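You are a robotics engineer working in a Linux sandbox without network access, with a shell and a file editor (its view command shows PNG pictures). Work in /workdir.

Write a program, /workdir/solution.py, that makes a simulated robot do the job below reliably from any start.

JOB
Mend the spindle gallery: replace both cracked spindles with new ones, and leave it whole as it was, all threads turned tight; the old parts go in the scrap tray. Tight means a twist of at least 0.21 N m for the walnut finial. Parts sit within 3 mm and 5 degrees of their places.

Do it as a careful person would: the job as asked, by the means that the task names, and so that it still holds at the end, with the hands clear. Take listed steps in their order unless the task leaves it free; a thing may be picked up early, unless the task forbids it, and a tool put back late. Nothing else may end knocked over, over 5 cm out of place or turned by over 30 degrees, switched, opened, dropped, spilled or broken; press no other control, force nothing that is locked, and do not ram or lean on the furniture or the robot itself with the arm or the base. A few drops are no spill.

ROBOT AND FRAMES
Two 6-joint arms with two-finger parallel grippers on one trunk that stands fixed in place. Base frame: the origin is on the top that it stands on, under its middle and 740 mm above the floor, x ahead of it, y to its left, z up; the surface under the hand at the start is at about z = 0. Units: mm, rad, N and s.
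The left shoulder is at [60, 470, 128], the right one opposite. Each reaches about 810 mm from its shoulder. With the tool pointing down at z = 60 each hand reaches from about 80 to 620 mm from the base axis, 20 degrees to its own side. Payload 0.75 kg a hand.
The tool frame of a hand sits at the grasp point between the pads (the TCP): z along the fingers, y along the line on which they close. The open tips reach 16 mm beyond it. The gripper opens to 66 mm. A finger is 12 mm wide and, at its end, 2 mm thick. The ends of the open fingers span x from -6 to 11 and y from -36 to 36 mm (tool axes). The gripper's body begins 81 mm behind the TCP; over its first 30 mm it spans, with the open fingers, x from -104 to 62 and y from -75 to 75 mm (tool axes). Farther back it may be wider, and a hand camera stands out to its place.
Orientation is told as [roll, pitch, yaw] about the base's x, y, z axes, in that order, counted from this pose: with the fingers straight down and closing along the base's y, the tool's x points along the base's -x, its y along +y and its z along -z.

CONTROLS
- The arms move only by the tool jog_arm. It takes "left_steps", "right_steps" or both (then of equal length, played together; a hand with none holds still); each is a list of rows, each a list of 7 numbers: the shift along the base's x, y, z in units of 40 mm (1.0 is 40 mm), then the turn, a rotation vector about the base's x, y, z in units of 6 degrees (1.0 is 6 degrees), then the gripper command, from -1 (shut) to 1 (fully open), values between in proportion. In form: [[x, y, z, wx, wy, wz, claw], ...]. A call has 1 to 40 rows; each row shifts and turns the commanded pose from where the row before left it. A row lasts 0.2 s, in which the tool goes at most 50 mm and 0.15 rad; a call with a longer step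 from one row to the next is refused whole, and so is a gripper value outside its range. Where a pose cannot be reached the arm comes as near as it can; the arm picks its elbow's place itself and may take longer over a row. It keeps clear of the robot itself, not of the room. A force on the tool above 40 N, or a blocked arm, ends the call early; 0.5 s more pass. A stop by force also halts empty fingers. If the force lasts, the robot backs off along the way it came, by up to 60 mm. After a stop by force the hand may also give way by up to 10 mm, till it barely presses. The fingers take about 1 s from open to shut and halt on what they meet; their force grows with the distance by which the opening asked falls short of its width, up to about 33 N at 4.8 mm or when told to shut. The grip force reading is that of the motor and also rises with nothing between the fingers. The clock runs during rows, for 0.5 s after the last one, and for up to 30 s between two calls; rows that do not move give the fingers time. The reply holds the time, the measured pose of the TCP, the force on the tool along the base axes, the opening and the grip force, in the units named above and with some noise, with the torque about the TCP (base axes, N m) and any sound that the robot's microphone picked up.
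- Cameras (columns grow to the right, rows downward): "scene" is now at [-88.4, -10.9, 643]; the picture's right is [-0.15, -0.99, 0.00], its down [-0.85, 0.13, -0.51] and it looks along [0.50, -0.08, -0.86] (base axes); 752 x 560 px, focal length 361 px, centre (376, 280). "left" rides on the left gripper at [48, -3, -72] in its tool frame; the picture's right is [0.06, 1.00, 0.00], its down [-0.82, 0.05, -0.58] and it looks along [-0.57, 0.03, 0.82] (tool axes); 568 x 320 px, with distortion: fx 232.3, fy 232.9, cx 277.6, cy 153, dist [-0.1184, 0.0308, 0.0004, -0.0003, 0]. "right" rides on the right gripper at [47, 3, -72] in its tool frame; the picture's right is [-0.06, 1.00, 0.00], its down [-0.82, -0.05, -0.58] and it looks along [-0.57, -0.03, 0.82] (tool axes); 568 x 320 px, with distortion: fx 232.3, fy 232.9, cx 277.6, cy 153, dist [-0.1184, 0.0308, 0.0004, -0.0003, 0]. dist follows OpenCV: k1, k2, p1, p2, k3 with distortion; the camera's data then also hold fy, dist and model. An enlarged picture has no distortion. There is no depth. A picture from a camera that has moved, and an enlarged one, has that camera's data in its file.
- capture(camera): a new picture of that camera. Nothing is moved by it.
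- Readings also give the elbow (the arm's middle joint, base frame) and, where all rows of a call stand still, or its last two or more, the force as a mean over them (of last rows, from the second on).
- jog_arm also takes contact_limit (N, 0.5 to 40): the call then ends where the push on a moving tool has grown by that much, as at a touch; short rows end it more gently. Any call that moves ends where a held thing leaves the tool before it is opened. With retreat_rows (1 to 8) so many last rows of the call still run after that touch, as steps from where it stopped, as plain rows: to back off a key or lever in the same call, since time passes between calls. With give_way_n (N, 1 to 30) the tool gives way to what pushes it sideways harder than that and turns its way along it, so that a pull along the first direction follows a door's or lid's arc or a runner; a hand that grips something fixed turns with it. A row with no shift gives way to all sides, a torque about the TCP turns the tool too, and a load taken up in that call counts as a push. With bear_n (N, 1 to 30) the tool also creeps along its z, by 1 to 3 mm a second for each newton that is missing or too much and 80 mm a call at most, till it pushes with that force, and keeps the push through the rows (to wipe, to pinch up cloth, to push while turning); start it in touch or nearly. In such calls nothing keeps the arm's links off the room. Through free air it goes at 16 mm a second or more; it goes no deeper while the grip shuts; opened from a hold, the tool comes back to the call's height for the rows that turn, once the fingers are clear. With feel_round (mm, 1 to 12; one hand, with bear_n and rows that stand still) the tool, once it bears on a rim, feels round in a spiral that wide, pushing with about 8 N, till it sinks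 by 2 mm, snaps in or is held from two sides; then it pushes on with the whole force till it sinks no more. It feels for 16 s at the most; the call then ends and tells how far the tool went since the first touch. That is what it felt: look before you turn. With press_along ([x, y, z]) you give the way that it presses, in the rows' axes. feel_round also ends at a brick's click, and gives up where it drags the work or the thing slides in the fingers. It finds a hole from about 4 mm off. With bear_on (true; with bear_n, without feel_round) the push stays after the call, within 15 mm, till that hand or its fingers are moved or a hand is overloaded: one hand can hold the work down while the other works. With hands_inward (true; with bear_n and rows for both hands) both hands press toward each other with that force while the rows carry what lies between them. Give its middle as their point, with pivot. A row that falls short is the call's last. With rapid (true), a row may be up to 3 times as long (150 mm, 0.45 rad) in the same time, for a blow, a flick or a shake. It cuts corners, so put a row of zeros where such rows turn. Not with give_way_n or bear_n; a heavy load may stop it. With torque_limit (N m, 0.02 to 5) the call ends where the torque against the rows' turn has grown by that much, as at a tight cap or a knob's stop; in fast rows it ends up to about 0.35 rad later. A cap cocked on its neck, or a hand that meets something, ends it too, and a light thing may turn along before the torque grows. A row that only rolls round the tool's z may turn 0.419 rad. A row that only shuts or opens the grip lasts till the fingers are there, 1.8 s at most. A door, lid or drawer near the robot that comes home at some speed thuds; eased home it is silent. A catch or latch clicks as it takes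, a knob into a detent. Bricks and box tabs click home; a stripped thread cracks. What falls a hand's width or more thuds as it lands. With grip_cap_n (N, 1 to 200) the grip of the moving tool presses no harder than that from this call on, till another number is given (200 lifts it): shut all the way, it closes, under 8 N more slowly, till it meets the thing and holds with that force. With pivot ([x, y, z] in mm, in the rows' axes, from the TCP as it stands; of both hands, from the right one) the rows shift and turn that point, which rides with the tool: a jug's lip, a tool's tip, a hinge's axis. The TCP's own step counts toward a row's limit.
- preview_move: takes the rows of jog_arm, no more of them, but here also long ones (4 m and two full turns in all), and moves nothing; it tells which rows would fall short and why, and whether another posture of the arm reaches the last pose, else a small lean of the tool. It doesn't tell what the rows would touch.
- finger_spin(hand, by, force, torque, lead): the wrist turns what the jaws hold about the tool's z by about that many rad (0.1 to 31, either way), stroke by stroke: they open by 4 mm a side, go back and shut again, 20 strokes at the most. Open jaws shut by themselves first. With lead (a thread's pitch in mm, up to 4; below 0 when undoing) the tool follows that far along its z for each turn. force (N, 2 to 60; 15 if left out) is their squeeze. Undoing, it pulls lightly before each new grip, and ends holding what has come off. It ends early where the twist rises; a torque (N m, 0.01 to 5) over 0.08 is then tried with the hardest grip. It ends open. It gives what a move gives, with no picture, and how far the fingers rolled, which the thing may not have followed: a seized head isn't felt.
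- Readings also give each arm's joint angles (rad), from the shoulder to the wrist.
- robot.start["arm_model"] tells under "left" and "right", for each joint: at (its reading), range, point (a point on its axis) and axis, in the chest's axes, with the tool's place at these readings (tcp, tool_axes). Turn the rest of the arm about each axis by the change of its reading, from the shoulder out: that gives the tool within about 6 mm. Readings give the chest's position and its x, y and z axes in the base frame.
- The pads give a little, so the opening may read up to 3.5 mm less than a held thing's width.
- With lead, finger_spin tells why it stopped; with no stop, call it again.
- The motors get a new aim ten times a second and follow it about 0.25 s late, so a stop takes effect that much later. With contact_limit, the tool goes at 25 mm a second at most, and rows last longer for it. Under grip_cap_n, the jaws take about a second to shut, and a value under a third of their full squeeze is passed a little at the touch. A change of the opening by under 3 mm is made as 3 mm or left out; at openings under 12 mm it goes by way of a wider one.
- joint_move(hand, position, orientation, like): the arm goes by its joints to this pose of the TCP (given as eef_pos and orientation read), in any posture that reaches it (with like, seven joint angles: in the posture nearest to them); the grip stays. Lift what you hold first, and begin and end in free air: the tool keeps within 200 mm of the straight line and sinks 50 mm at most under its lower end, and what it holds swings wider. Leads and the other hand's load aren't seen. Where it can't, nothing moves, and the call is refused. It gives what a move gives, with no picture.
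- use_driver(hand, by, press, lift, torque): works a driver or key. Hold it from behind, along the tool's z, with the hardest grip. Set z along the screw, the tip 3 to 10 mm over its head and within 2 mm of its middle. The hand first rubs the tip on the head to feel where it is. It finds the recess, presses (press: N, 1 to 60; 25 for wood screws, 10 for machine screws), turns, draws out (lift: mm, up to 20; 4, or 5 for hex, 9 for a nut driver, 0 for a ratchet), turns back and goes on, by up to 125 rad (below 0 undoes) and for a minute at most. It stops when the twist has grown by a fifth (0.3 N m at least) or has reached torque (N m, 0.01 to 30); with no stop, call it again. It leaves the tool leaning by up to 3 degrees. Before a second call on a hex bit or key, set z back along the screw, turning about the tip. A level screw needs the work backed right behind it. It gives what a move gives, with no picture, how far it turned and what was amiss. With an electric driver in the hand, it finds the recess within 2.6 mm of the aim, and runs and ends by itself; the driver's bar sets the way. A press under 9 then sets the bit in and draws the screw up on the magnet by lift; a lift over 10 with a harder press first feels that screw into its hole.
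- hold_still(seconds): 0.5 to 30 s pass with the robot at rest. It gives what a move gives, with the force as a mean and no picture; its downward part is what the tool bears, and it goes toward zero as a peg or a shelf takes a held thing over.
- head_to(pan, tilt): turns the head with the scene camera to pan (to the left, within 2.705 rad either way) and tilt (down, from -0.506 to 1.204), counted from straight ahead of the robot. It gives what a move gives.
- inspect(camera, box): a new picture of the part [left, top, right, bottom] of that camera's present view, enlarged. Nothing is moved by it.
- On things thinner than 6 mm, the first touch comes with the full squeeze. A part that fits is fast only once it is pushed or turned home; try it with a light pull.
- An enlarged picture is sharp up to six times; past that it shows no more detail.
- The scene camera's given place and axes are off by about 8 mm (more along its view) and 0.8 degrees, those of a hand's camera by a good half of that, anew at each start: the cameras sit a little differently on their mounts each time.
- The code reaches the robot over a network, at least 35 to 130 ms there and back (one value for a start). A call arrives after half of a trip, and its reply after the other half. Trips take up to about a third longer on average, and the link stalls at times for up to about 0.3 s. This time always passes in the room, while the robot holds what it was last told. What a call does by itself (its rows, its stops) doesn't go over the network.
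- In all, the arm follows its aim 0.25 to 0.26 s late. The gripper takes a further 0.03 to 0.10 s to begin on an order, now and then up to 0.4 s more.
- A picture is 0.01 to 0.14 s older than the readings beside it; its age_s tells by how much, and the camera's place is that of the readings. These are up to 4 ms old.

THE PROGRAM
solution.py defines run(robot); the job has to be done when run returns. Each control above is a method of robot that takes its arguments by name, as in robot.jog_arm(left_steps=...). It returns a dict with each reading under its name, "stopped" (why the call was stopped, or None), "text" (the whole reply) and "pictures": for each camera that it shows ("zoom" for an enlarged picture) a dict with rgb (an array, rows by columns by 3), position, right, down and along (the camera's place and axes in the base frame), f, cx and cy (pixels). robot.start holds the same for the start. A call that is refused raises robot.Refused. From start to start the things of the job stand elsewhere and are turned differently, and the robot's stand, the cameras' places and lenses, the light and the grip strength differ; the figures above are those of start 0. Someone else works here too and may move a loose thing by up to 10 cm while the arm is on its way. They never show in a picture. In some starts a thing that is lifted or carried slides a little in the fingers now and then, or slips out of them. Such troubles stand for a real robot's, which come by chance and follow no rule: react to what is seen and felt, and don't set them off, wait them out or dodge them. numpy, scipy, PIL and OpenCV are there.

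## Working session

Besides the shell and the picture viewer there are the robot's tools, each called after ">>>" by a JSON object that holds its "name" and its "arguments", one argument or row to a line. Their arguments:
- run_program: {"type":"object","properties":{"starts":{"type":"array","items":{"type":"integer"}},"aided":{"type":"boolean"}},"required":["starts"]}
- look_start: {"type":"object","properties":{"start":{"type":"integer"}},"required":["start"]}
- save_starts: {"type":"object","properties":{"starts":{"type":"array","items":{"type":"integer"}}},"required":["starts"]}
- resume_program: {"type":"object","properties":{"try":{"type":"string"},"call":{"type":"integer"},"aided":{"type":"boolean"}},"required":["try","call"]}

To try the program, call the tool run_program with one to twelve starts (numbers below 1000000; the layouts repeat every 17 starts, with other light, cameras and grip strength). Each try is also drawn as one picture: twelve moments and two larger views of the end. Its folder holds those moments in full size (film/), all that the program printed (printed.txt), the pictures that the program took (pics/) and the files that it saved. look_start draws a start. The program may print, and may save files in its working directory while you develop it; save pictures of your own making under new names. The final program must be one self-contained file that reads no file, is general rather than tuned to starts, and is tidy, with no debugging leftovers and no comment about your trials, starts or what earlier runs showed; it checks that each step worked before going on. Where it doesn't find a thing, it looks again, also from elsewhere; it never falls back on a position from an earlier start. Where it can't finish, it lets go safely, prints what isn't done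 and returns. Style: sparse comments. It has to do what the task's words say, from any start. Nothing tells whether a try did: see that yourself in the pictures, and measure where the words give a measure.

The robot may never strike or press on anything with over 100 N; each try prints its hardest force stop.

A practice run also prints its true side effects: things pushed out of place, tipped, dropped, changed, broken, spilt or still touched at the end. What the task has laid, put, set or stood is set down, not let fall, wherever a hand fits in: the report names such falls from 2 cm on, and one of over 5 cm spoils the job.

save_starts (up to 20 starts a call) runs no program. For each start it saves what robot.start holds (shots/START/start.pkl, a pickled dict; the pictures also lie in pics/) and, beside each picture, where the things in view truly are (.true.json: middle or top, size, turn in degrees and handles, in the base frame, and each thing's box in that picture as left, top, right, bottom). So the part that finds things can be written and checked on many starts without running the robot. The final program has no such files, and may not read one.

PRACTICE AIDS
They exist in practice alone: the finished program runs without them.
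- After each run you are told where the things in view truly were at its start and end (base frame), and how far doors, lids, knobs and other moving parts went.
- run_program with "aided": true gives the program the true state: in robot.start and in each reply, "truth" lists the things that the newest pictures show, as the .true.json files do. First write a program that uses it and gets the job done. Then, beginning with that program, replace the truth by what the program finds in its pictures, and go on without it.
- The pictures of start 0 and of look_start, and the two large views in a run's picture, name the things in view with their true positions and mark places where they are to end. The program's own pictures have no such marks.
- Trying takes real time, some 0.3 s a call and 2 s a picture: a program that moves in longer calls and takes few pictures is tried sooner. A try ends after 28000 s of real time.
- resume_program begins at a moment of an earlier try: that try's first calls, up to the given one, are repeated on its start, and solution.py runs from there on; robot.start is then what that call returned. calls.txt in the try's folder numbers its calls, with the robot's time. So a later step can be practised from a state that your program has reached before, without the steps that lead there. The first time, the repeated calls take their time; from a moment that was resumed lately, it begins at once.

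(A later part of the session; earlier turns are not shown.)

```bash
cd /workdir; cat src/d_find.py src/d2_seek.py
```

```text
# ---------------------------------------------------------------- the bench

class Bench:
    """What stands where, kept up to date by the cameras; and the arms' ways between those things."""

    def __init__(self, robot):
        self.robot, self.belief = robot, Belief()
        self.arms = self.left, self.right = [Arm(robot, side, self.belief) for side in ("left", "right")]
        self.head = Node("head")
        self.eye = Node("scene camera", parent=self.head)
        self.belief.loosen(self.eye, spread(9, 0.9, 0.9))
        self.stand = Node("stand", shapes=STAND)
        self.base = Node("gallery", shapes=BASE)
        self.rail = Node("handrail", pose(UP * RAIL_SEAT), RAIL, self.base)
        self.finial = Node("finial", pose(UP * RAIL_TOP), FINIAL, self.base, "walnut")
        self.spindles = {x: Node("spindle", pose((x, 0, BASE_TOP - TENON)), SPINDLE, self.base) for x in SLOTS}
        self.holder, self.tray = Node("holder", shapes=HOLDER), Node("scrap tray", shapes=TRAY, colour="red")
        self.leaflet = Node("leaflet", shapes=LEAFLET, colour="pale")
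        self.parts = [self.rail, self.finial, *self.spindles.values()]
        self.placed, self.strays = [self.stand], []
        self.chosen, self.shunned = [], []
        self.badly_held, self.misfits = None, 0

    def group(self, thing):
        """The thing with all that rides on it."""
        return [thing] + [p for p in self.parts if thing in p.chain()[1:]]

    def things(self):
        known = self.placed + [arm.hand for arm in self.arms]
        return self.placed + [p for p in self.parts if p.chain()[-1] in known and p not in self.placed]

    def forget(self, thing):
        self.placed, self.strays = ([t for t in things if t is not thing] for things in (self.placed, self.strays))

    def other(self, arm):
        return self.left if arm is self.right else self.right

    def held(self, arm):
        return [p for p in self.parts if p.parent is arm.hand]

    # ------------------------------------------------------------ seeing

    def view(self, arm=None, around=None):
        """A picture from this hand's camera, or else the scene camera; enlarged around some points."""
        name, camera = (arm.side, arm.camera) if arm else ("scene", self.eye)
        if around is not None:
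            whole = arm.whole if arm else self.whole
            uv = whole.project(around)
            low, high = np.clip(uv.min(0), 0, whole.size), np.clip(uv.max(0), 0, whole.size)
            half = whole.size / 2 * np.clip(((high - low) / whole.size).max(), 1 / 6, 1)
            centre = np.clip((low + high) / 2, half, whole.size - half)
            box = [int(v) for v in np.r_[centre - half, centre + half].round()]
            pic = self.robot.inspect(camera=name, box=box)["pictures"]["zoom"]
        else:
            pic = self.robot.capture(camera=name)["pictures"][name]
        view = View(pic, camera)
        if around is None and not arm:
            self.head.T, self.whole = camera_pose(pic), view
        for other in self.arms:
            if other is not arm:
                held = np.vstack([np.zeros((0, 3))] + [apply(part.world, surface(part)) for part in self.held(other)])
                for body in other.parts():
                    view.cover(body, held)
        for side in (1, -1) if arm else ():
            near, far = (view.project(apply(arm.hand.T, finger_corners(arm.width, side, n))) for n in (38, 60))
            out = unit(view.project(apply(arm.hand.T, [0, 60 * side, -10])) - view.project(apply(arm.hand.T, [0, 0, -10])))
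            down = unit(far[4] - near[3])
            view.blind |= view.region(np.vstack([near[0] + 3000 * out + 600 * down, near[:4], far[4], far[4] + 3000 * down]))
        return view

    def fit(self, views, things, least=0.6, tries=1):
        """Fit the things to the views; undo it, and give None, unless that share of their edges is found.

        A search over many pixels can end on the wrong edges, so the best of several tries is kept.
        """
        start = self.belief.save()
        best, state, most = None, start, 20
        for _ in range(tries):
            self.belief.restore(start)
            fit = Fit(self.belief, views, things, [t for t in self.things() if t is not self.stand])
            count, share = fit.support()
            if count >= most and share >= least:
                best, state, most = fit, self.belief.save(), count
            if fit.width < 8 or share > 0.85:
                break
        self.belief.restore(state)
        return best

    def find_fingers(self, arm, pic):
        """Measure where the hand's camera sits, from the fingertips in its picture."""
        arm.whole = View(pic, arm.camera)
        tips = Node("fingers", None, [Wire(finger_corners(arm.width, side)) for side in (1, -1)], arm.hand)
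        return self.fit([arm.whole], [tips], 0.8)

    def best_fit(self, thing, views, poses, cov, least=0.6):
        """Try a loose thing in each of these poses, and keep the one that the views bear out best, if any."""
        start, old = self.belief.save(), thing.T
        best, best_score = None, 0.0
        for T in poses:
            for _ in range(2):  # again from the place found, so that a poor guess does not bend the camera's pose
                thing.T = T
                self.belief.reset(thing, hinged(cov, -T[:3, :3] @ middle(thing)) if thing in self.parts else cov)
                fit = self.fit(views, self.group(thing), least)
                if not fit:
                    break
                found, uv, T = self.belief.save(), views[0].project(thing.at), thing.T
                self.belief.restore(start)
                T = pose(views[0].on_plane(uv, T[2, 3])[0], T[:3, :3])
            if fit:
                count, share = fit.support()
                whole = sum(len(Outline(view, self.group(thing)).P) for view in views)
                print("     guess", thing.name, thing.at, "%d %.2f %d" % (count, share, whole))  #D
                if count > 0.4 * whole and 2 * count - count / share > best_score:
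                    best, best_score = found, 2 * count - count / share
                if count > 0.85 * whole and thing not in self.parts:
                    break
        self.belief.restore(start)
        thing.T = old
        if best:
            self.belief.restore(best)
        return best is not None

    # ------------------------------------------------------------ moving

    def clearance(self, arm, q, width=None, ignore=(), other_arm=None):
        """Least distance of the arm, and of what it holds, from the bench and the things."""
        held = [top for part in self.held(arm) for top in self.group(part)]
        T = arm.forward(q + arm.error) @ inv(arm.hand.T)
        *parts, upper = [apply(T @ p.world, surface(p)) for p in held if p not in ignore] + arm.parts(q, width)
        P = np.vstack(parts + [upper])
        gap = P[:, 2].min() + (10 if ignore else 0)
        if other_arm is not None:
            gap = min(gap, cdist(P, other_arm).min() - 10)
        for thing in self.things():
            if thing not in held and thing not in ignore:
                close = np.linalg.norm(P - thing.at, axis=1) < radius(thing) + min(gap, 60)
                near = P[:-len(upper)] if thing is self.stand else P[close]
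                gap = min(gap, thing.distance(near).min(initial=np.inf))
        return min(gap, 60.0)

    def choose(self, arm, options, tool, width, ignore, rise=25.0, enough=10.0):
        """The first option whose tool pose is well within reach, has room and has not failed; else the next best."""
        best, best_score = None, 0.0
        for option in options:
            T = tool(*option)
            q = arm.solve(T)
            spare = 0.0 if q is None or abs(q[5]) > 2.8 else min(arm.spare(T), arm.spare(shifted(T, UP * rise)))
            room = self.clearance(arm, q, width, ignore) if spare > max(4, 24 * best_score) else 0.0
            failed = any(np.linalg.norm(T[:3, 3] - S[:3, 3]) < 12 and np.trace(T[:3, :3].T @ S[:3, :3]) > 2.85
                         for S in self.shunned)
            score = min(room / enough, spare / 24, 1.0) * (0.5 if failed else 1.0)
            if room > 1 and score > best_score:
                best, best_score = option, score
            if best_score == 1:
                break
        if best is None:
            raise OutOfReach(f"the {arm.side} hand has no room or no reach there")
        self.chosen.append(tool(*best))
        return best

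    def above(self, arm, T, height):
        """T raised by this height, leaning as much as the reach needs."""
        out = heading(arm.azimuth(T[:3, 3]))
        foot = ([(T @ part.T)[:3, 3] for part in self.held(arm)] + [T[:3, 3]])[0]
        for lean in np.arange(0, 40, 3) * DEG:
            for axis in (np.cross(out, UP), out, -out):
                high = shifted(about(foot, axis * lean) @ T, UP * height)
                if arm.spare(high) > 8:
                    return high
        raise OutOfReach(f"the {arm.side} hand cannot get above {T[:3, 3].round()}")

    def lift(self, arm, height):
        steps = [shifted(arm.hand.T, UP * min(height, 28))]
        if height > 28:
            try:
                steps.append(self.above(arm, arm.hand.T, height))
            except OutOfReach:
                steps.append(shifted(arm.hand.T, UP * height))
        arm.move(*steps, step=3.0 if height < 50 else 6.0, learn=False)

    def route_gap(self, arm, route):
        """By how much a route through these joint readings keeps the wanted distance, or fails to."""
        path = np.vstack([np.linspace(a, b, int((np.abs(b - a) / [0.03, 0.03, 0.04, 0.08, 0.08, 0.12]).max()) + 2)
                          for a, b in zip(route, route[1:])])
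        far = [np.abs(path - q) @ [400, 400, 300, 100, 150, 50] for q in (route[0], route[-1])]
        other = np.vstack(self.other(arm).parts())
        ends = [self.clearance(arm, q, other_arm=other) for q in (route[0], route[-1])]
        wanted = np.minimum(30, np.minimum(*(e - 2 + 0.15 * d for e, d in zip(ends, far))))
        worst = np.inf
        for i in RANDOM.permutation(len(path)):
            worst = min(worst, self.clearance(arm, path[i], other_arm=other) - wanted[i])
            if worst < -15:
                break
        return worst

    def travel(self, arm, T):
        """Take the hand to a pose in free air, over whatever is in the way."""
        goal = arm.solve(T)
        if goal is None:
            raise OutOfReach(f"the {arm.side} hand cannot reach {T[:3, 3].round()}")
        best, best_gap = None, -np.inf
        for n in range(60):
            route = [arm.q, goal]
            if n:
                rise = 0.12 * n if n < 4 else RANDOM.uniform(0.05, 0.6)
                vias = [q + [0, -rise, 0.45 * rise, 0, 0, 0] + (n >= 4) * RANDOM.normal(0, 0.12, 6) for q in route]
                for via, end in zip(vias, route):
                    backward = max(0.0, min(-BACKWARD_LIMIT, end[1]) - via[1])
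                    via[[1, 2, 5]] = via[1] + backward, via[2] - backward, end[5]
                if min(arm.margin(q) for q in vias) < min(0, arm.margin(arm.q)):
                    continue
                route = [arm.q, *vias, goal]
            gap = self.route_gap(arm, route)
            if gap > best_gap:
                best, best_gap = route, gap
            if gap >= 0:
                break
        if best_gap < -15:
            raise OutOfReach(f"the {arm.side} hand has no free way to {T[:3, 3].round()}")
        stopped = arm.swing(*best[1:])
        if stopped:
            raise (OutOfReach if "reach" in stopped else Trouble)(f"the {arm.side} arm was stopped on its way: {stopped}")
        arm.anchor()

    def park(self, *arms):
        for arm in arms:
            side = np.sign(arm.shoulder[1])
            T = tool_pose([320, 430 * side, 320], -0.2 * side)
            if np.linalg.norm(arm.hand.at - T[:3, 3]) > 30:
                self.travel(arm, T)


# ---------------------------------------------------------------- finding

LYING = pose(R=turn([0, np.pi / 2, 0]))
QUARTERS = np.array([(200, 250, 0), (200, -250, 0), (420, 150, 0), (420, -150, 0)], float)


class Finder(Bench):
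    """Measuring things where they should be, and searching for them where they are not."""

    def __init__(self, robot):
        super().__init__(robot)
        self.first = self.plain = self.news = None
        self.bare = 0

    def overview(self):
        """A picture of the whole bench, with what has changed since the first one and what has been seen bare."""
        self.plain = self.view()
        self.first = self.first or self.plain
        self.news = self.plain.changed(self.first)
        self.bare = np.maximum(self.bare, 255 * self.plain.tint("grey")).astype(np.uint8)

    def look(self, arm, thing, zoom=None, more=()):
        """Measure a thing, and what the hand holds, with the hand's camera."""
        views = [self.view(arm)] + ([] if zoom is None else [self.view(arm, zoom)]) + list(more)
        return self.measure(arm, thing, views)

    def measure(self, arm, thing, views):
        """Fit a thing and what the hand holds with more and more slack; keep the fit that finds most of both."""
        root, held = thing.chain()[-1], self.held(arm)
        things = [t for t in self.group(root) if t.shapes and t not in held] + held
        wanted = [[thing] if thing is self.tray else self.group(thing)] + [[part] for part in held if part is not thing]
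        start, best, most = self.belief.save(), None, 0
        for slack in (0, 4, 9):
            if root in self.placed:
                self.belief.loosen(root, flat(0.3 + slack, 0.1 + slack / 2))
            if slack:
                self.belief.loosen(arm.hand, np.eye(6) * 0.006 ** 2)
                for part in things:
                    if part in held:
                        self.belief.loosen(part, in_fingers(part, slack, 1.2 * slack, 0.5))
                    elif part.parent is self.tray:
                        self.belief.loosen(part, flat(slack, slack / 2))
            fit = self.fit(views, things, 0.5, tries=2 if best else 5)
            fit and print("   agree", slack, *["%s %d/%.2f" % (t.name[:4], *fit.support(t)) for t in [thing] + held])  #D
            if fit and all(fit.agrees(*group) for group in wanted):
                found = np.prod([fit.support(*group)[0] + 5 for group in wanted])
                if found > 1.1 * most:
                    best, most = self.belief.save(), found
                    self.last = None if QUIET[0] else (slack, fit)  #D
                if all(fit.agrees(*group, least=0.75) for group in wanted):
                    break
            self.belief.restore(start)
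        self.belief.restore(best or start)
        return best is not None

    def find(self, arm, thing, zoom=None, more=()):
        if not self.look(arm, thing, zoom, more):
            raise Trouble(f"the {thing.name} is not where it was")

    def check_hold(self, arm, part, shift, tilt):
        """Measure how a part sits in the fingers, from the hand and from the side."""
        self.belief.loosen(part, in_fingers(part, shift, tilt, 0.5))
        self.find(arm, part, more=[self.view(around=self.surroundings(part))])

    def surroundings(self, part):
        return (apply(part.world, surface(part))[:, None] + grid((-25, 25), (-25, 25), [0.0])).reshape(-1, 3)

    def hover(self, P, height, swing=0.0, arms=None):
        """Bring a hand's camera to where it sees most of these points from that high. Gives the arm."""
        target = P.mean(0)
        things = [t for t in self.things() if t.distance(target[None])[0] > 0 and t is not self.stand]

        def tool(arm, yaw, lean):
            T = tool_pose([0, 0, 0], yaw, lean)
            C = T @ arm.lens
            return shifted(T, target - C[:3, 3] + C[:3, 2] * height / C[2, 2])

        def unseen(option):
            C = tool(*option) @ option[0].lens
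            uv = option[0].whole.pixel(apply(inv(C), P))
            return round(4 * (hidden(P, C[:3, 3], things) | ~option[0].whole.sees(uv, 25)).mean())

        def elbow_in_front(option):
            q = option[0].solve(tool(*option))
            return q is not None and q[1] > -BACKWARD_LIMIT

        for arm in arms or sorted(self.arms, key=lambda a: np.linalg.norm(a.shoulder - target) + 100 * len(self.held(a))):
            options = [(arm, yaw, lean * DEG) for yaw in turns(arm.azimuth(target) + swing, 30) for lean in (-15, 0, 15)]
            with contextlib.suppress(OutOfReach):
                option = self.choose(arm, filter(elbow_in_front, sorted(options, key=unseen)), tool, OPEN_WIDTH, (), 0, 30)
                self.park(self.other(arm))
                self.travel(arm, tool(*option))
                if not self.held(arm):
                    arm.grip(OPEN_WIDTH)
                return arm
        return None

    def views_of(self, P):
        """Pictures of some points: from the scene camera, then from a hand on ever new sides."""
        self.park(*self.arms)
        yield self.view(around=P)
        for swing in (0.0, 1.5, -1.5):
            if arm := self.hover(P, 320, swing):
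                yield self.view(arm)

    def may_be_new(self, P):
        """Whether the scene camera sees a change at these points since the work began, or cannot tell."""
        uv = self.plain.project(P)
        return (self.plain.read(self.news, uv) > 0.5) | ~self.plain.sees(uv) | hidden(P, self.eye.at, self.things()[1:])

    def guesses(self, thing, view, centres):
        """Poses in which a view may show a thing that stands on the bench, or a part that has fallen."""
        yaws = yaw_of(thing.T) + np.arange(-90, 90, 180 if thing is self.finial else 4) * DEG
        tint = view.tint(thing.colour)
        if thing is self.leaflet:
            centres, yaws = grid(np.arange(380, 760, 8.0), np.arange(-250, 250, 8.0), [0.0]), np.arange(-135, -45, 3) * DEG
        if thing not in self.parts:
            top = (300, 32, RAIL_TOP) if self.rail.parent is thing else (300, 44, BASE_TOP)
            patch = {self.base: rectangle(*top), self.holder: rectangle(184, 96, HOLDER_TOP),
                     self.tray: rectangle(130, 190, 30), self.leaflet: LEAFLET_FACE}[thing]
            return sweep(view, patch, tint, [(yaw, centres, centres[:, 2]) for yaw in yaws])
        rests = {"handrail": [((300, 32, 18), pose()), ((300, 18, 32), rolled(self.rail, np.pi / 2))],
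                 "spindle": [((96, 15, 9.5), LYING)], "finial": [((28, 28, 16.5), pose())]}[thing.name]
        heights, places = height_map([t for t in self.things() if t is not thing]), []
        centres = centres[view.sees(view.project(centres), -100)]
        for yaw in yaws:
            c, slope = resting(heights, centres, yaw, rests[0][0][0] * (thing is not self.finial))
            keep = c[:, 2] < 150
            keep[keep] = self.may_be_new(c[keep] + 12 * UP)
            places.append((yaw, c[keep], slope[keep]))
        poses = [T @ on_bench(thing, rest) for size, rest in rests for T in sweep(view, rectangle(*size), tint, places, 8)]
        return [way for T in poses[:4] for way in self.ways_up(thing, T)] if thing is self.finial else poses

    def ways_up(self, part, T):
        """The poses of a part that look much like this one."""
        if part is self.finial:
            ways = [pose()] + [pose(yaw=a) @ LYING for a in turns(0, 45)]
            return [shifted(way, apply(T, middle(part))) @ pose(-middle(part)) for way in ways]
        return [T @ rolled(part, k * np.pi / 2) for k in range(4 if part is self.rail else 1)]

    def slack(self, thing):
        """How far a thing may be from a guess at its pose. A fallen part may lie on another one, or lean on it."""
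        if thing not in self.parts:
            return flat(12, 4)
        return spread(8, 0, 15, 8) if thing is self.finial else spread(8, 6, 4, 8)

    def unexplained(self, view, thing):
        return view.without([t for t in self.things() if thing not in t.chain() and t is not self.stand])

    def examine(self, part):
        """Look at a stray part from close by, and settle which way up it lies. Tells whether it is there."""
        arm = self.hover(apply(part.world, surface(part)), 270 if part is self.rail else 190)
        views = [self.unexplained(self.view(a, self.surroundings(part)), part) for a in [arm] * bool(arm) + [None]]
        return self.best_fit(part, views, self.ways_up(part, part.T), self.slack(part) / 3)

    def still_there(self, thing, view):
        saved = self.belief.save()
        self.belief.loosen(thing, flat(4, 2))
        fit = self.fit([view], self.group(thing), 0.7 if thing is self.tray else 0.8)
        if fit and fit.agrees(thing):
            return True
        self.belief.restore(saved)
        return False

    def locate(self, thing):
        """Find a loose thing: where it was, else near there, else anywhere on the bench. Tells whether it did."""
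        last, known, small = thing.T, thing in self.placed, thing in self.parts
        centres = grid(np.arange(20, 640, 5.0), np.arange(-470, 470, 5.0), [0.0])
        centres = centres[np.min([np.linalg.norm(centres - arm.shoulder, axis=1) for arm in self.arms], axis=0) < 680]
        views = [] if small else [self.plain]
        if thing is not self.leaflet:
            square = grid((-170, 170), (-170, 170), [0.0])
            places = [thing.at * [1, 1, 0]] * (known or small) + list(QUARTERS)
            views = itertools.chain(views, *(self.views_of(p + square) for p in places))
        for view in views:
            thing.T = last
            if known and self.still_there(thing, view):
                return True
            if thing is self.tray:
                self.parts = [p for p in self.parts if p.parent is not thing]
            view = self.unexplained(view, thing)
            fallen = [shifted(last, -UP * h) for h in np.arange(0, last[2, 3] + 8, 15.0)] * (known or small)
            if self.best_fit(thing, [view], fallen + self.guesses(thing, view, centres), self.slack(thing)):
                self.forget(thing)
                self.placed = self.placed + [thing]
                say("   located", thing.name, last[:3, 3], thing.at, "%.0f %.0f" % (yaw_of(last) / DEG, yaw_of(thing.T) / DEG)) if known or small else None  #D
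                if not small or self.examine(thing):
                    self.strays = self.strays + [thing] * small
                    return True
                self.forget(thing)
                known = False
                centres = centres[np.linalg.norm((centres - apply(thing.T, middle(thing)))[:, :2], axis=1) > 25]
        thing.T = last
        return False
```

```bash
cd /workdir; grep -h "   lower finial" runs/07[025]_start*/log.txt | head -90; cat dev/res.py; ls runs | tail -30
```

```text
   lower finial 10.0 0 [-0.17 -0.11 12.44] [-0.08  0.67  6.67] tilt 0.6
   lower finial 10.0 0 [-0.17 -0.11 12.44] [-1.27  1.19  5.41] tilt 2.0
   lower finial 10.0 0 [ 0.37 -0.25 13.88] [ 0.55 -1.48  9.04] tilt 0.1
   lower finial 10.0 0 [ 0.37 -0.25 13.88] [-1.05 -1.69  9.1 ] tilt 1.6
   lower finial 10.0 1 [-0.02  1.36 12.64] [-0.3   1.47  6.54] tilt 0.6
   lower finial 10.0 1 [-0.02  1.36 12.64] [-1.2   1.36  6.08] tilt 3.5
   lower finial 10.0 0 [ 0.13 -0.15 11.98] [ 0.39 -1.16  8.99] tilt 0.3
   lower finial 10.0 0 [ 0.13 -0.15 11.98] [ 0.37 -0.83  5.45] tilt 0.6
   lower finial 10.0 0 [-0.11 -0.42 12.52] [-0.51 -0.66  6.95] tilt 0.8
   lower finial 10.0 0 [-0.11 -0.42 12.52] [ 0.17 -1.76  5.35] tilt 1.9
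   lower finial 10.0 0 [ 0.61  0.33 12.4 ] [-0.15  0.32  7.21] tilt 0.4
   lower finial 10.0 0 [ 0.61  0.33 12.4 ] [-0.78  0.08  5.62] tilt 1.7
   lower finial 10.0 0 [-0.05  0.2  11.14] [-0.18  0.04  6.62] tilt 0.4
   lower finial 10.0 0 [-0.05  0.2  11.14] [-0.73  0.44  5.14] tilt 1.3
   lower finial 10.0 0 [-0.57 -0.03 11.74] [-0.44 -0.49  6.73] tilt 0.4
   lower finial 10.0 0 [-0.57 -0.03 11.74] [ 0.15 -1.24  5.42] tilt 1.2
   lower finial 10.0 0 [-0.36  0.14 12.66] [-0.    0.09  6.93] tilt 0.4
   lower finial 10.0 0 [-0.36  0.14 12.66] [ 0.57 -1.51  5.78] tilt 3.9
   lower finial 10.0 0 [-0.35 -0.1  13.28] [0.03 0.38 6.57] tilt 0.3
   lower finial 10.0 0 [-0.35 -0.1  13.28] [ 0.   -1.04  5.4 ] tilt 1.7
   lower finial 10.0 0 [ 0.25  0.4  12.16] [ 0.92 -0.48  8.98] tilt 0.3
   lower finial 10.0 0 [ 0.25  0.4  12.16] [-0.54  0.27  5.9 ] tilt 0.8
   lower finial 10.0 0 [-0.33  0.   13.29] [-0.07 -1.14  8.98] tilt 0.3
   lower finial 10.0 0 [-0.33  0.   13.29] [-0.46 -0.45  6.52] tilt 1.0
   lower finial 10.0 0 [ 0.1  -0.27 13.01] [-0.21  0.56  6.49] tilt 0.3
   lower finial 10.0 0 [ 0.1  -0.27 13.01] [-1.26  0.2   5.39] tilt 1.1
   lower finial 10.0 0 [-0.63 -0.42 13.05] [-0.3   1.3   9.31] tilt 0.1
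   lower finial 10.0 0 [-0.63 -0.42 13.05] [-1.15  2.2   5.15] tilt 0.7
   lower finial 10.0 0 [ 0.21  0.1  13.  ] [-0.14 -0.67  9.04] tilt 0.2
   lower finial 10.0 0 [ 0.21  0.1  13.  ] [0.69 0.28 8.88] tilt 0.5
   lower finial 10.0 1 [ 0.9  -0.23 12.29] [ 0.82 -0.16  9.09] tilt 0.0
   lower finial 10.0 1 [ 0.9  -0.23 12.29] [-1.45  1.28  5.23] tilt 1.6
   lower finial 10.0 0 [-0.22 -0.34 12.69] [-0.05 -0.35  6.88] tilt 0.3
   lower finial 10.0 0 [-0.22 -0.34 12.69] [ 0.58 -1.9   4.72] tilt 1.6
   lower finial 10.0 0 [ 0.3   0.29 11.84] [0.84 0.64 9.6 ] tilt 0.3
   lower finial 10.0 0 [ 0.3   0.29 11.84] [ 2.26 -1.67  9.55] tilt 1.9
   lower finial 10.0 1 [-0.3  -0.1  13.19] [-0.15 -0.32  6.83] tilt 0.2
   lower finial 10.0 1 [-0.3  -0.1  13.19] [-1.08 -5.01  1.76] tilt 3.5
   lower finial 10.0 0 [-0.05  0.3  11.52] [0.03 0.37 7.12] tilt 0.3
   lower finial 10.0 0 [-0.05  0.3  11.52] [-0.24  1.35  4.88] tilt 0.2
   lower finial 10.0 0 [-0.04 -0.37 12.51] [ 0.04 -0.31  8.33] tilt 0.2
   lower finial 10.0 0 [-0.04 -0.37 12.51] [-1.17  0.65  4.67] tilt 1.5
   lower finial 10.0 0 [ 0.05  0.02 13.21] [-0.5  -1.04  8.99] tilt 0.1
   lower finial 10.0 0 [ 0.05  0.02 13.21] [-0.53  0.35  8.04] tilt 1.4
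   lower finial 10.0 0 [-0.22  0.11 12.01] [-0.07 -0.17  6.86] tilt 0.3
   lower finial 10.0 0 [-0.22  0.11 12.01] [-0.99  0.09  5.52] tilt 1.3
   lower finial 10.0 0 [-0.29 -0.08 11.93] [-0.15 -0.66  6.81] tilt 0.6
   lower finial 10.0 0 [-0.29 -0.08 11.93] [ 0.22 -1.37  5.21] tilt 1.4
   lower finial 10.0 0 [-0.35  0.19 11.83] [-0.42 -0.35  6.47] tilt 0.0
   lower finial 10.0 0 [-0.35  0.19 11.83] [-0.08 -1.44  6.09] tilt 4.2
   lower finial 10.0 0 [-0.26  0.46 14.98] [0.44 0.23 9.07] tilt 0.4
   lower finial 10.0 0 [-0.26  0.46 14.98] [ 0.2  -0.64  5.46] tilt 1.3
   lower finial 10.0 0 [ 0.01  0.02 11.25] [0.15 0.57 7.25] tilt 0.7
   lower finial 10.0 0 [ 0.01  0.02 11.25] [-0.4   0.84  5.83] tilt 1.3
   lower finial 10.0 0 [ 0.03  0.55 11.51] [ 0.14 -0.44  6.77] tilt 0.2
   lower finial 10.0 0 [ 0.03  0.55 11.51] [-1.    0.35  5.06] tilt 0.8
_say=say
def say(*a):
    if a[0] in('TROUBLE','GIVING UP','FAILED','LOST'): builtins.print(' '.join(str(x) for x in a)[:110])
    print(*a)
def run(robot):
    robot=Spy(robot); b=resume(robot,'@@')
    staged(b,Repair.work)
073_start6002
073_start6003
073_start6004
073_start6005
073_start6006
073_start6007
073_start6008
073_start6009
074_start6010
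074_start6011
074_start6012
074_start6013
074_start6014
074_start6015
074_start6016
074_start6017
075_start6010
075_start6011
075_start6015
075_start6016
076_start6011
077_start6011
078_start6011
079_start6011
080_start6011
081_start6011
082_start6015
083_start6015
084_start6015
085_start6015
```

```bash
cd /workdir; sed -n 60,250p src/a_geom.py; ls runs/075_start6015 | grep ck_; ls runs/075_start6011 | grep ck_
```

```text
    return np.arctan2(T[1, 0], T[0, 0])


def tilt_of(T):
    return np.arccos(np.clip(T[2, 2], -1, 1))


def lean_of(T):
    """How far a tool's z is from pointing straight down."""
    return np.pi - tilt_of(T)


def wrap(a, period=2 * np.pi):
    return (a + period / 2) % period - period / 2


def unit(v):
    return v / (np.linalg.norm(v, axis=-1, keepdims=True) + 1e-12)


def heading(a):
    return np.array([np.cos(a), np.sin(a), 0.0])


def ramp(x, low, high):
    return np.clip((x - low) / (high - low), 0, 1)


def grid(*axes):
    return np.stack(np.meshgrid(*axes, indexing="ij"), -1).reshape(-1, len(axes))


def turns(first=0.0, step=15):
    """All yaws, the nearest to the first one first."""
    return [first + a * DEG for a in sorted(range(-180, 180, step), key=abs)]


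def tool_yaw(T):
    return np.arctan2(-T[0, 1], T[1, 1])


def tool_pose(p, yaw, lean=0.0):
    """Fingers down; a positive lean swings the tips away from the camera's side."""
    return pose(p, turn(UP * yaw) @ turn([0, -lean, 0]) @ np.diag([-1.0, 1, -1]))


# ---------------------------------------------------------------- shapes

class Box:
    def __init__(self, centre, size, foot_edges=True):
        self.c, self.h, self.foot_edges = np.array(centre, float), np.array(size, float) / 2, foot_edges

    def edges(self, eye, step):
        """Points, tangents and outward directions of the edges that face the eye."""
        out = []
        e = eye - self.c
        for k, i, j in ((0, 1, 2), (1, 0, 2), (2, 0, 1)):
            n = max(2, int(2 * self.h[k] / step))
            for si in (-1, 1):
                for sj in (-1, 1):
                    front = si * e[i] > self.h[i], sj * e[j] > self.h[j]
                    if not any(front) or (j == 2 and sj < 0 and not self.foot_edges):
                        continue
                    P, D, N = np.zeros((3, n, 3))
                    P[:, k] = ((np.arange(n) + 0.5) / n * 2 - 1) * (self.h[k] - 1)
                    P[:, i], P[:, j], D[:, k] = si * self.h[i], sj * self.h[j], 1
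                    if not all(front):
                        N[:, i], N[:, j] = si, sj
                    out.append((P + self.c, D, N))
        return out

    def hides(self, P, eye):
        d = eye - P
        d = np.where(np.abs(d) < 1e-9, 1e-9, d)
        a, b = (self.c - self.h + 0.1 - P) / d, (self.c + self.h - 0.1 - P) / d
        return np.maximum(np.minimum(a, b).max(1), 0) < np.minimum(np.maximum(a, b).min(1), 1)

    def distance(self, P):
        d = np.abs(P - self.c) - self.h
        return np.linalg.norm(np.maximum(d, 0), axis=-1) + np.minimum(d.max(-1), 0)

    def points(self):
        return self.c + self.h * grid(np.linspace(-1, 1, 21), (-1, 1), (-1, 1))


class Turned:
    """A solid of revolution about z; the profile is (radius, height), rising."""

    def __init__(self, profile, at=(0, 0, 0)):
        self.rz, self.c = np.array(profile, float), np.array(at, float)

    def edges(self, eye, step):
        e = eye - self.c
        rho, phi = np.hypot(e[0], e[1]), np.arctan2(e[1], e[0])
        rz = np.vstack([[0, self.rz[0, 1]], self.rz, [0, self.rz[-1, 1]]])
        seg = np.diff(rz, axis=0)
        nrm = unit(np.c_[seg[:, 1], -seg[:, 0]])
        out = []
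        for k in range(1, len(seg)):
            r, z = rz[k]
            a, b = nrm[k - 1], nrm[k]
            th = np.linspace(0, 2 * np.pi, max(12, int(2 * np.pi * r / step * 1.5)), endpoint=False)
            fa, fb = (m[0] * (rho * np.cos(th - phi) - r) + m[1] * (e[2] - z) > 0 for m in (a, b))
            convex = a[0] * b[1] - a[1] * b[0] > 0
            rim = (fa != fb) & convex
            keep = rim | (fa & fb & convex & (a @ b < 0.5))
            c, s, m = np.cos(th[keep]), np.sin(th[keep]), unit(a + b)
            out.append((np.c_[r * c, r * s, z + 0 * c] + self.c, np.c_[-s, c, 0 * c],
                        np.c_[m[0] * c, m[0] * s, m[1] + 0 * c] * rim[keep, None]))
            if k < len(seg) - 1 and b[0] * rho > 1e-6:
                cos = (b[0] * r - b[1] * (e[2] - z)) / (b[0] * rho)
                n = int(np.hypot(*seg[k]) / step * 1.5 + 0.5)
                if abs(cos) < 1 and n:
                    q = rz[k] + np.outer((np.arange(n) + 0.5) / n, seg[k])
                    for t in (phi + np.arccos(cos), phi - np.arccos(cos)):
                        M = np.array([heading(t), UP])
                        out.append((q @ M + self.c, np.tile(unit(seg[k]) @ M, (n, 1)), np.tile(b @ M, (n, 1))))
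        return out

    def hides(self, P, eye):
        p, d = P - self.c, eye - P
        (z0, z1), big = self.rz[[0, -1], 1], self.rz[:, 0].max()
        a, b = (d[:, :2] ** 2).sum(1) + 1e-9, (p[:, :2] * d[:, :2]).sum(1)
        disc = b * b - a * ((p[:, :2] ** 2).sum(1) - big ** 2)
        root = np.sqrt(np.maximum(disc, 0))
        dz = np.where(np.abs(d[:, 2]) < 1e-9, 1e-9, d[:, 2])
        ta, tb = (z0 + 0.1 - p[:, 2]) / dz, (z1 - 0.1 - p[:, 2]) / dz
        lo = np.maximum.reduce([(-b - root) / a, np.minimum(ta, tb), 0 * a])
        hi = np.minimum.reduce([(-b + root) / a, np.maximum(ta, tb), 0 * a + 1])
        hit = (disc > 0) & (lo < hi)
        t = lo[hit, None] + (hi - lo)[hit, None] * np.linspace(0, 1, 40)
        q = p[hit, None] + t[..., None] * d[hit, None]
        hit[hit] = (np.hypot(q[..., 0], q[..., 1]) < np.interp(q[..., 2], self.rz[:, 1], self.rz[:, 0]) - 0.2).any(1)
        return hit

    def distance(self, P):
        p = P - self.c
        z = np.clip(p[..., 2:] + [-25, -12, -5, 0, 5, 12, 25], self.rz[0, 1], self.rz[-1, 1])
        out = np.hypot(p[..., :1], p[..., 1:2]) - np.interp(z, self.rz[:, 1], self.rz[:, 0])
        return np.hypot(np.maximum(out, 0), p[..., 2:] - z).min(-1)

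    def points(self):
        return self.c + [r * heading(a) + z * UP for r, z in self.rz for a in np.arange(8) * np.pi / 4]


class Mark:
    """Edges without a body."""

    def hides(self, P, eye):
        return np.zeros(len(P), bool)

    def distance(self, P):
        return np.full(P.shape[:-1], np.inf)


class Bulk(Box):
    """A body to keep clear of, without edges."""

    hides = Mark.hides

    def edges(self, eye, step):
        return []


class Hole(Mark):
    """The mouth of a hole in a face that looks up (1) or down (-1)."""

    def __init__(self, radius, at, facing=1):
        self.r, self.c, self.facing = radius, np.array(at, float), facing

    def edges(self, eye, step):
        if (eye[2] - self.c[2]) * self.facing <= 0:
            return []
        th = np.linspace(0, 2 * np.pi, max(12, int(9 * self.r / step)), endpoint=False)
        c, s = np.cos(th), np.sin(th)
        return [(np.c_[c, s, 0 * c] * self.r + self.c, np.c_[-s, c, 0 * c], np.zeros((len(c), 3)))]


class Wire(Mark):
    """A line of corners that is always in sight."""

    def __init__(self, corners):
        self.corners = np.array(corners, float)
        self.c = self.corners.mean(0)

    def edges(self, eye, step):
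        out = []
        for a, b in zip(self.corners, self.corners[1:]):
            n = max(1, int(2 * np.linalg.norm(b - a) / step))
            out.append((a + np.outer((np.arange(n) + 0.5) / n, b - a), np.tile(unit(b - a), (n, 1)), np.zeros((n, 3))))
        return out
ck_000_take_stock.pkl
ck_005_survey.pkl
ck_007_calibrate.pkl
ck_014_unscrew.pkl
ck_093_set_finial_aside.pkl
ck_107_take_rail.pkl
ck_117_put_aside.pkl
ck_133_find_cracked.pkl
ck_135_pull.pkl
ck_146_pass_on.pkl
ck_160_scrap.pkl
ck_169_pull.pkl
ck_184_pass_on.pkl
ck_198_scrap.pkl
ck_207_take_spare.pkl
ck_219_insert.pkl
ck_260_take_spare.pkl
ck_269_insert.pkl
ck_304_take_rail.pkl
ck_316_seat_rail.pkl
ck_358_pick_up.pkl
ck_369_start_thread.pkl
ck_381_screw_down.pkl
ck_459_check_result.pkl
ck_000_take_stock.pkl
ck_005_survey.pkl
ck_007_calibrate.pkl
ck_015_unscrew.pkl
ck_107_set_finial_aside.pkl
ck_121_take_rail.pkl
ck_135_put_aside.pkl
ck_149_find_cracked.pkl
ck_151_pull.pkl
ck_161_pass_on.pkl
ck_175_scrap.pkl
ck_184_pull.pkl
ck_195_pass_on.pkl
ck_209_scrap.pkl
ck_218_take_spare.pkl
ck_232_insert.pkl
ck_279_take_spare.pkl
ck_293_insert.pkl
ck_327_take_rail.pkl
ck_340_seat_rail.pkl
ck_380_pick_up.pkl
ck_389_start_thread.pkl
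ck_420_screw_down.pkl
ck_510_check_result.pkl
```

```bash
cd /workdir; sed -n 150,429p src/b_vision.py
```

```text
        """The region that holds these points, given in the camera's axes."""
        uv = self.pixel(Q[Q[:, 2] > 30]).astype(np.float32)
        return self.region(cv2.convexHull(uv)[:, 0] if len(uv) > 2 else [], margin)

    def cover(self, body, held):
        """Mark what a part of the robot hides; not so the held points that lie in front of it."""
        Q, H = (apply(inv(self.camera.world), P) for P in (body, held))
        self.blind |= self.hull(Q) & ~self.hull(H[H[:, 2] < Q[:, 2].min()], 8)

    def without(self, things):
        """The same view, blind to the edges of these things."""
        outline, mask = Outline(self, things, spacing=2.0), np.zeros(self.blind.shape, np.uint8)
        for u, v in self.project(outline.placed(outline.P)).round().astype(int):
            cv2.circle(mask, (int(u), int(v)), 2, 1, -1)
        view = copy.copy(self)
        view.blind, view._relief = self.blind | (mask > 0), {}
        return view

    @staticmethod
    def read(img, uv):
        line = uv.reshape(-1, 2).astype(np.float32)
        maps = np.pad(line, ((0, -len(line) % 512 or 512), (0, 0))).reshape(-1, 512, 2)
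        out = cv2.remap(img, maps, None, cv2.INTER_LINEAR, borderMode=cv2.BORDER_REPLICATE)
        return out.reshape(-1, *img.shape[2:])[:len(line)].reshape(uv.shape[:-1] + img.shape[2:])

    def tint(self, name):
        """How well each pixel has a colour, 0 to 1, judged against the grey bench top."""
        uv = self.project(grid(np.arange(80, 480, 10.0), np.arange(-380, 380, 10.0), [0.0]))
        top = self.read(self.smooth, uv[self.sees(uv)]) + 4
        top = top[(np.ptp(top, axis=1) < 0.3 * top.max(1, initial=0)) & (top.min(1, initial=255) > 50)]
        r, g, b = cv2.split(np.log((self.smooth + 4) / (np.median(top, 0) if len(top) > 20 else 130)).astype(np.float32))
        red = ramp(r - 2 * g + b, 0.3, 0.5)
        wood = ramp(np.maximum(r - b, 1.8 * (g - b)), 0.18, 0.35) * (1 - red) * ramp(r, -1.6, -1.2)
        glare, plain = ramp(self.smooth[..., :2].min(2), 243, 251), (1 - wood) * (1 - red)
        return {"red": red, "oak": np.maximum(wood, 0.6 * glare), "walnut": wood * ramp(r - 2 * g + b, -0.06, 0.03),
                "weathered": (ramp(r - b, 0.06, 0.14) - ramp(r - b, 0.42, 0.56)) * (1 - red),
                "pale": ramp(g, -0.3, 0.15) * plain, "grey": ramp(g, -0.9, -0.6) * plain}[name]

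    def changed(self, earlier):
        """Which pixels differ from those of an earlier view from the same place, whatever the exposure."""
        d = cv2.GaussianBlur(np.log((self.smooth + 10) / (earlier.smooth + 10)), (0, 0), 1.0)
        d = np.abs(d - np.median(d[self.grey > 50], 0)).max(2)
        return cv2.dilate(((d > 0.1) | earlier.blind).astype(np.float32), np.ones((3, 3)))

    def relief(self, blur):
        """Edge strength, 0 to 255, for eight edge directions, spread over blur pixels."""
        if blur not in self._relief:
            scale = 1 / (cv2.GaussianBlur(self.grey, (0, 0), 2) + 25)[..., None]
            gx, gy = (cv2.Sobel(self.planes, cv2.CV_32F, *o, scale=0.125) * scale for o in ((1, 0), (0, 1)))
            xx, xy, yy = (gx * gx).sum(2), (gx * gy).sum(2), (gy * gy).sum(2)
            size, angle = np.sqrt(xx + yy), 0.5 * np.arctan2(2 * xy, xx - yy)
            size = 255 * size ** 2 / (size ** 2 + 0.08 ** 2) * ~self.blind
            disc = cv2.getStructuringElement(cv2.MORPH_ELLIPSE, (2 * int(blur / 2) + 1,) * 2)
            self._relief[blur] = np.array([
                cv2.GaussianBlur(cv2.dilate((size * np.cos(angle - k * np.pi / 8) ** 12).astype(np.float32), disc),
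                                 (0, 0), 0.6 * blur).round().astype(np.uint8) for k in range(8)])
        return self._relief[blur]

    def edge_at(self, uv, normal, blur, unseen):
        """The strength, 0 to 1, of edges with these normals at these pixels."""
        k = np.round(np.arctan2(normal[..., 1], normal[..., 0]) * 8 / np.pi).astype(int) % 8
        u, v = np.moveaxis(np.clip(uv, 0, self.size - 1).round().astype(int), -1, 0)
        return np.where(self.sees(uv), self.relief(blur)[k, v, u] / 255, unseen)


def hidden(P, eye, things):
    out = np.zeros(len(P), bool)
    for thing in things:
        back = inv(thing.world)
        local, e = apply(back, P), apply(back, eye)
        for shape in thing.shapes:
            out |= shape.hides(local, e)
    return out


class Outline:
    """The visible edge points of some things in one view."""

    def __init__(self, view, things, blockers=(), spacing=5.0):
        self.view, self.things = view, things
        eye = view.camera.at
        parts = [(np.zeros((0, 3)),) * 3 + (np.zeros(0, int),)]
        for k, thing in enumerate(things):
            e = apply(inv(thing.world), eye)
            for shape in thing.shapes:
                step = np.clip(spacing * np.linalg.norm(e - shape.c) / view.f[0], 1.0, 12)
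                parts += [(P, D, N, np.full(len(P), k)) for P, D, N in shape.edges(e, step)]
        self.P, self.D, self.N, self.owner = (np.concatenate(a) for a in zip(*parts))
        W = self.placed(self.P)
        self.keep(view.sees(view.project(W)) & (apply(inv(view.camera.world), W)[:, 2] > 20))
        self.keep(~hidden(self.placed(self.P), eye, list(things) + [b for b in blockers if b not in things]))
        uv = view.project(self.placed(self.P))
        along = view.project(self.placed(self.P + 0.1 * self.D)) - uv
        self.normal = unit(along)[:, ::-1] * [1, -1]
        out = ((view.project(self.placed(self.P + 0.1 * self.N)) - uv) * self.normal).sum(1)
        self.normal[out < 0] *= -1

    def keep(self, mask):
        self.P, self.D, self.N, self.owner = self.P[mask], self.D[mask], self.N[mask], self.owner[mask]

    def placed(self, P):
        W = np.zeros_like(P)
        for k, thing in enumerate(self.things):
            W[self.owner == k] = apply(thing.world, P[self.owner == k])
        return W

    def jacobian(self, free):
        """Change of each point's pixel place with the six small motions of each free node."""
        W = self.placed(self.P)
        uv = self.view.project(W)
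        G = np.stack([(self.view.project(W + 0.01 * e) - uv) / 0.01 for e in np.eye(3)], -1)
        J = np.zeros((len(W), 2, 6 * len(free)))
        for i, node in enumerate(free):
            sign = np.array([node in t.chain() for t in self.things], float)[self.owner]
            sign = sign - (node in self.view.camera.chain())
            if sign.any():
                motion = np.concatenate([G, np.cross((W - node.at)[:, None], G)], 2)
                J[..., 6 * i:6 * i + 6] = motion @ node.basis() * sign[:, None, None]
        return uv, J

    def search(self, uv, reach):
        """Offset along the normal to the likeliest edge, and how clear that edge is."""
        if not len(uv):
            return np.zeros(0), np.zeros(0)
        s = np.arange(-np.ceil(2 * reach + 3), np.ceil(2 * reach + 3) + 0.1, 0.5)
        line = uv[:, None] + s[:, None] * self.normal[:, None]
        side = self.normal[:, None, ::-1] * [1, -1]
        prof = sum(View.read(self.view.planes, line + k * side) for k in (-1.5, 0, 1.5)) / 3
        level = cv2.blur(np.ascontiguousarray(prof[..., 0]), (13, 1))[:, 1:-1] + 25
        raw = np.linalg.norm(prof[:, 2:] - prof[:, :-2], axis=2)
        g = raw / level * self.view.sees(line[:, 1:-1], 1)
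        peak = (raw[:, 1:-1] > raw[:, :-2]) & (raw[:, 1:-1] >= raw[:, 2:])
        clear = g[:, 1:-1] ** 2 / (g[:, 1:-1] ** 2 + 0.06 ** 2) * peak
        k = (clear * np.exp(-0.5 * (s[2:-2] / (reach + 0.5)) ** 2)).argmax(1)
        n = np.arange(len(uv))
        a, b, c = raw[n, k], raw[n, k + 1], raw[n, k + 2]
        return s[k + 2] + 0.25 * np.clip((a - c) / np.minimum(a - 2 * b + c, -1e-6), -1, 1), clear[n, k]


class Fit:
    """Updates the belief so that the things' edges lie on the pictures' edges."""

    def __init__(self, belief, views, things, blockers=()):
        self.views, self.things, self.blockers, self.free = views, things, blockers, belief.nodes
        scale = np.sqrt(np.diag(belief.cov)) + 1e-9
        w, v = np.linalg.eigh(belief.cov / np.outer(scale, scale))
        self.root = scale[:, None] * (v * np.sqrt(np.maximum(w, 0)))[:, w > 1e-9]
        self.z, self.width = np.zeros(self.root.shape[1]), 0.0
        self.seek()
        belief.cov = self.root @ np.linalg.inv(self.refine()) @ self.root.T
        self.surprise = float(np.linalg.norm(self.z))  #D

    def outlines(self, spacing):
        return [Outline(v, self.things, self.blockers, spacing) for v in self.views]

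    def step(self, dz):
        self.z = self.z + dz
        for node, d in zip(self.free, (self.root @ dz).reshape(-1, 6)):
            node.nudge(d)

    def seek(self):
        """Random search over those few directions of the belief that move the edges most."""
        axes = None
        for _ in range(7):
            lines = [(o,) + o.jacobian(self.free) for o in self.outlines(9.0) if len(o.P)]
            if not lines:
                return
            if axes is None:
                A = np.concatenate([J.reshape(-1, J.shape[2]) for _, _, J in lines]) @ self.root
                w, v = np.linalg.eigh(A.T @ A / len(A))
                axes = v[:, w >= min(0.1, w[-1])]
                cov = 1.2 * np.eye(axes.shape[1])
            Z = RANDOM.multivariate_normal(np.zeros(len(cov)), cov, 700, method="eigh")
            score, count, widest = 0.0, 0, 0.0
            for o, uv, J in lines:
                moves = np.einsum("pij,sj->spi", J @ (self.root @ axes), Z, optimize=True)
                width = np.sqrt(np.quantile(((moves * o.normal).sum(2) ** 2).mean(0), 0.65))
                widest = max(widest, width)
                blur = 2 ** int(np.clip(np.log2(0.4 * width + 1e-6) + 0.5, 0, 4))
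                score, count = score + o.view.edge_at(uv + moves, o.normal, blur, 0.15).sum(1), count + len(uv)
            self.width = max(self.width, widest)
            if widest < 1.5:
                return
            best = Z[np.argsort(0.002 * ((Z + self.z @ axes) ** 2).sum(1) - score / count)[:35]]
            self.step(axes @ best[:12].mean(0))
            cov = 0.85 * np.atleast_2d(np.cov(best.T)) + 0.1 * cov

    def refine(self):
        for reach in (4.0, 2.5, 1.5, 1.0):
            lines = self.outlines(5.0)
            for _ in range(2):
                rows = []
                for o in lines:
                    uv, J = o.jacobian(self.free)
                    rows.append(((J * o.normal[..., None]).sum(1) @ self.root, *o.search(uv, reach), o.owner, o.D))
                A, r, clear, self.owner, self.tangents = (np.concatenate(a) for a in zip(*rows))
                dz = 0 * self.z
                for _ in range(4):
                    w = clear / (1 + ((r - A @ dz) / (0.6 * reach)) ** 2) ** 2 / 1.5 ** 2
                    H = (A.T * w) @ A + np.eye(len(dz))
                    dz = np.linalg.solve(H, (A.T * w) @ r - self.z)
                self.step(dz)
        per_mm = np.concatenate([o.view.f[0] / np.linalg.norm(o.placed(o.P) - o.view.camera.at, axis=1) for o in lines])
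        self.hits = (np.abs(r - A @ dz) < np.maximum(1.2, 0.55 * per_mm)) & (clear > 0.2)
        return H

    def support(self, *things):
        """Number of the things' edge points that were found, and their share of those expected."""
        mine = np.isin(self.owner, [self.things.index(t) for t in things or self.things])
        return int(self.hits[mine].sum()), float(self.hits[mine].sum() / max(1, mine.sum()))

    def agrees(self, *things, least=0.5):
        """Whether the pictures show as much of these things as they should: in all, and of the edges that run each way."""
        mine = np.isin(self.owner, [self.things.index(t) for t in things])
        hits, ways = self.hits[mine], np.abs(self.tangents[mine]).argmax(1)
        return hits.sum() + 5 >= least * len(hits) and all(
            hits[ways == k].sum() + 2 >= (least - 0.15) * (ways == k).sum() for k in range(3))


def sweep(view, patch, tint, places, count=6):
    """The likeliest poses for a tinted four-cornered patch. Each place is a yaw, with centres and their slopes."""
    patch, grey = np.array(patch, float), view.tint("grey")
    ring = (patch + 30 * np.sign(patch)) * [1, 1, 0]
    ring = np.linspace(ring, np.roll(ring, 1, 0), 4, endpoint=False).reshape(-1, 3)
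    a, b = grid(np.linspace(0.1, 0.9, 5), np.linspace(0.2, 0.8, 3)).T
    inner = patch[0] + np.outer(a, patch[1] - patch[0]) + np.outer(b, patch[3] - patch[0])
    broad, found = cv2.blur(tint, (7, 7)), []

    def pixels(P):
        return view.project(c[:, None] + apply(pose(yaw=yaw), P) + slope[:, None, None] * P[:, :1] * UP)

    for yaw, c, slope in places:
        uv = view.project(c + UP * patch[:, 2].mean())
        keep = view.sees(uv) & (view.read(broad, uv) > 0.25)
        c, slope = c[keep], slope[keep]
        inside = view.read(tint, pixels(inner)).mean(1)
        c, slope, inside = c[inside > 0.45], slope[inside > 0.45], inside[inside > 0.45]
        corners = pixels(patch)
        side = np.roll(corners, -1, 1) - corners
        q = corners[:, :, None] + side[:, :, None] * np.linspace(0.08, 0.92, 7)[:, None]
        edges = view.edge_at(q, side[:, :, None, ::-1] * [-1, 1], 4, 0.25).mean(2)
        bare = view.read(grey, pixels(ring)).mean(1) + c[:, 2] / 30
        score = np.sqrt(inside) * (edges + 0.1).prod(1) ** 0.25 * (1 + ramp(bare, 0.2, 0.6))
        found += [(score[i], c[i], yaw, slope[i]) for i in np.argsort(-score)[:12]]
    best, top = [], max([f[0] for f in found], default=0)
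    for score, c, yaw, slope in sorted(found, key=lambda f: -f[0]):
        if score > 0.7 * top and all(np.linalg.norm(c - T[:3, 3]) > 20 or abs(wrap(yaw - yaw_of(T))) > 0.3 for T in best):
            best.append(pose(c, turn(UP * yaw) @ turn([0, -np.arctan(slope), 0])))
    return best[:count]


# ---------------------------------------------------------------- maps of the bench top

CELL, CORNER = 4.0, np.array([-100.0, -600.0])


def height_map(things):
    heights = np.zeros((300, 200), np.float32)
    bodies = [apply(t.world, shape.points()) for t in things for shape in t.shapes if not isinstance(shape, Mark)]
    for P in sorted(bodies, key=lambda P: P[:, 2].max()):
        cells = ((P[:, :2] - CORNER) / CELL).round().astype(np.int32)
        cv2.fillConvexPoly(heights, cv2.convexHull(cells), P[:, 2].max())
    return heights


def room_map(things, level):
    """The distance to the nearest thing that stands higher than this level."""
    return CELL * cv2.distanceTransform((height_map(things) < level).astype(np.uint8), cv2.DIST_L2, 5)


def on_map(values, P):
    return View.read(values, (P[..., :2] - CORNER) / CELL)


def resting(heights, centres, yaw, length):
    """Where, and at what slope, a rod comes to rest over each of these centres."""
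    along, slopes = np.linspace(-0.47, 0.47, 19) * length, np.array(sorted(np.arange(-6, 7) / 10, key=abs))
    ground = on_map(heights, centres[:, None] + np.outer(along, heading(yaw)))
    z = np.array([(ground - slope * along).max(1) for slope in slopes])
    return centres + np.outer(z.min(0), UP), slopes[z.argmin(0)]
```

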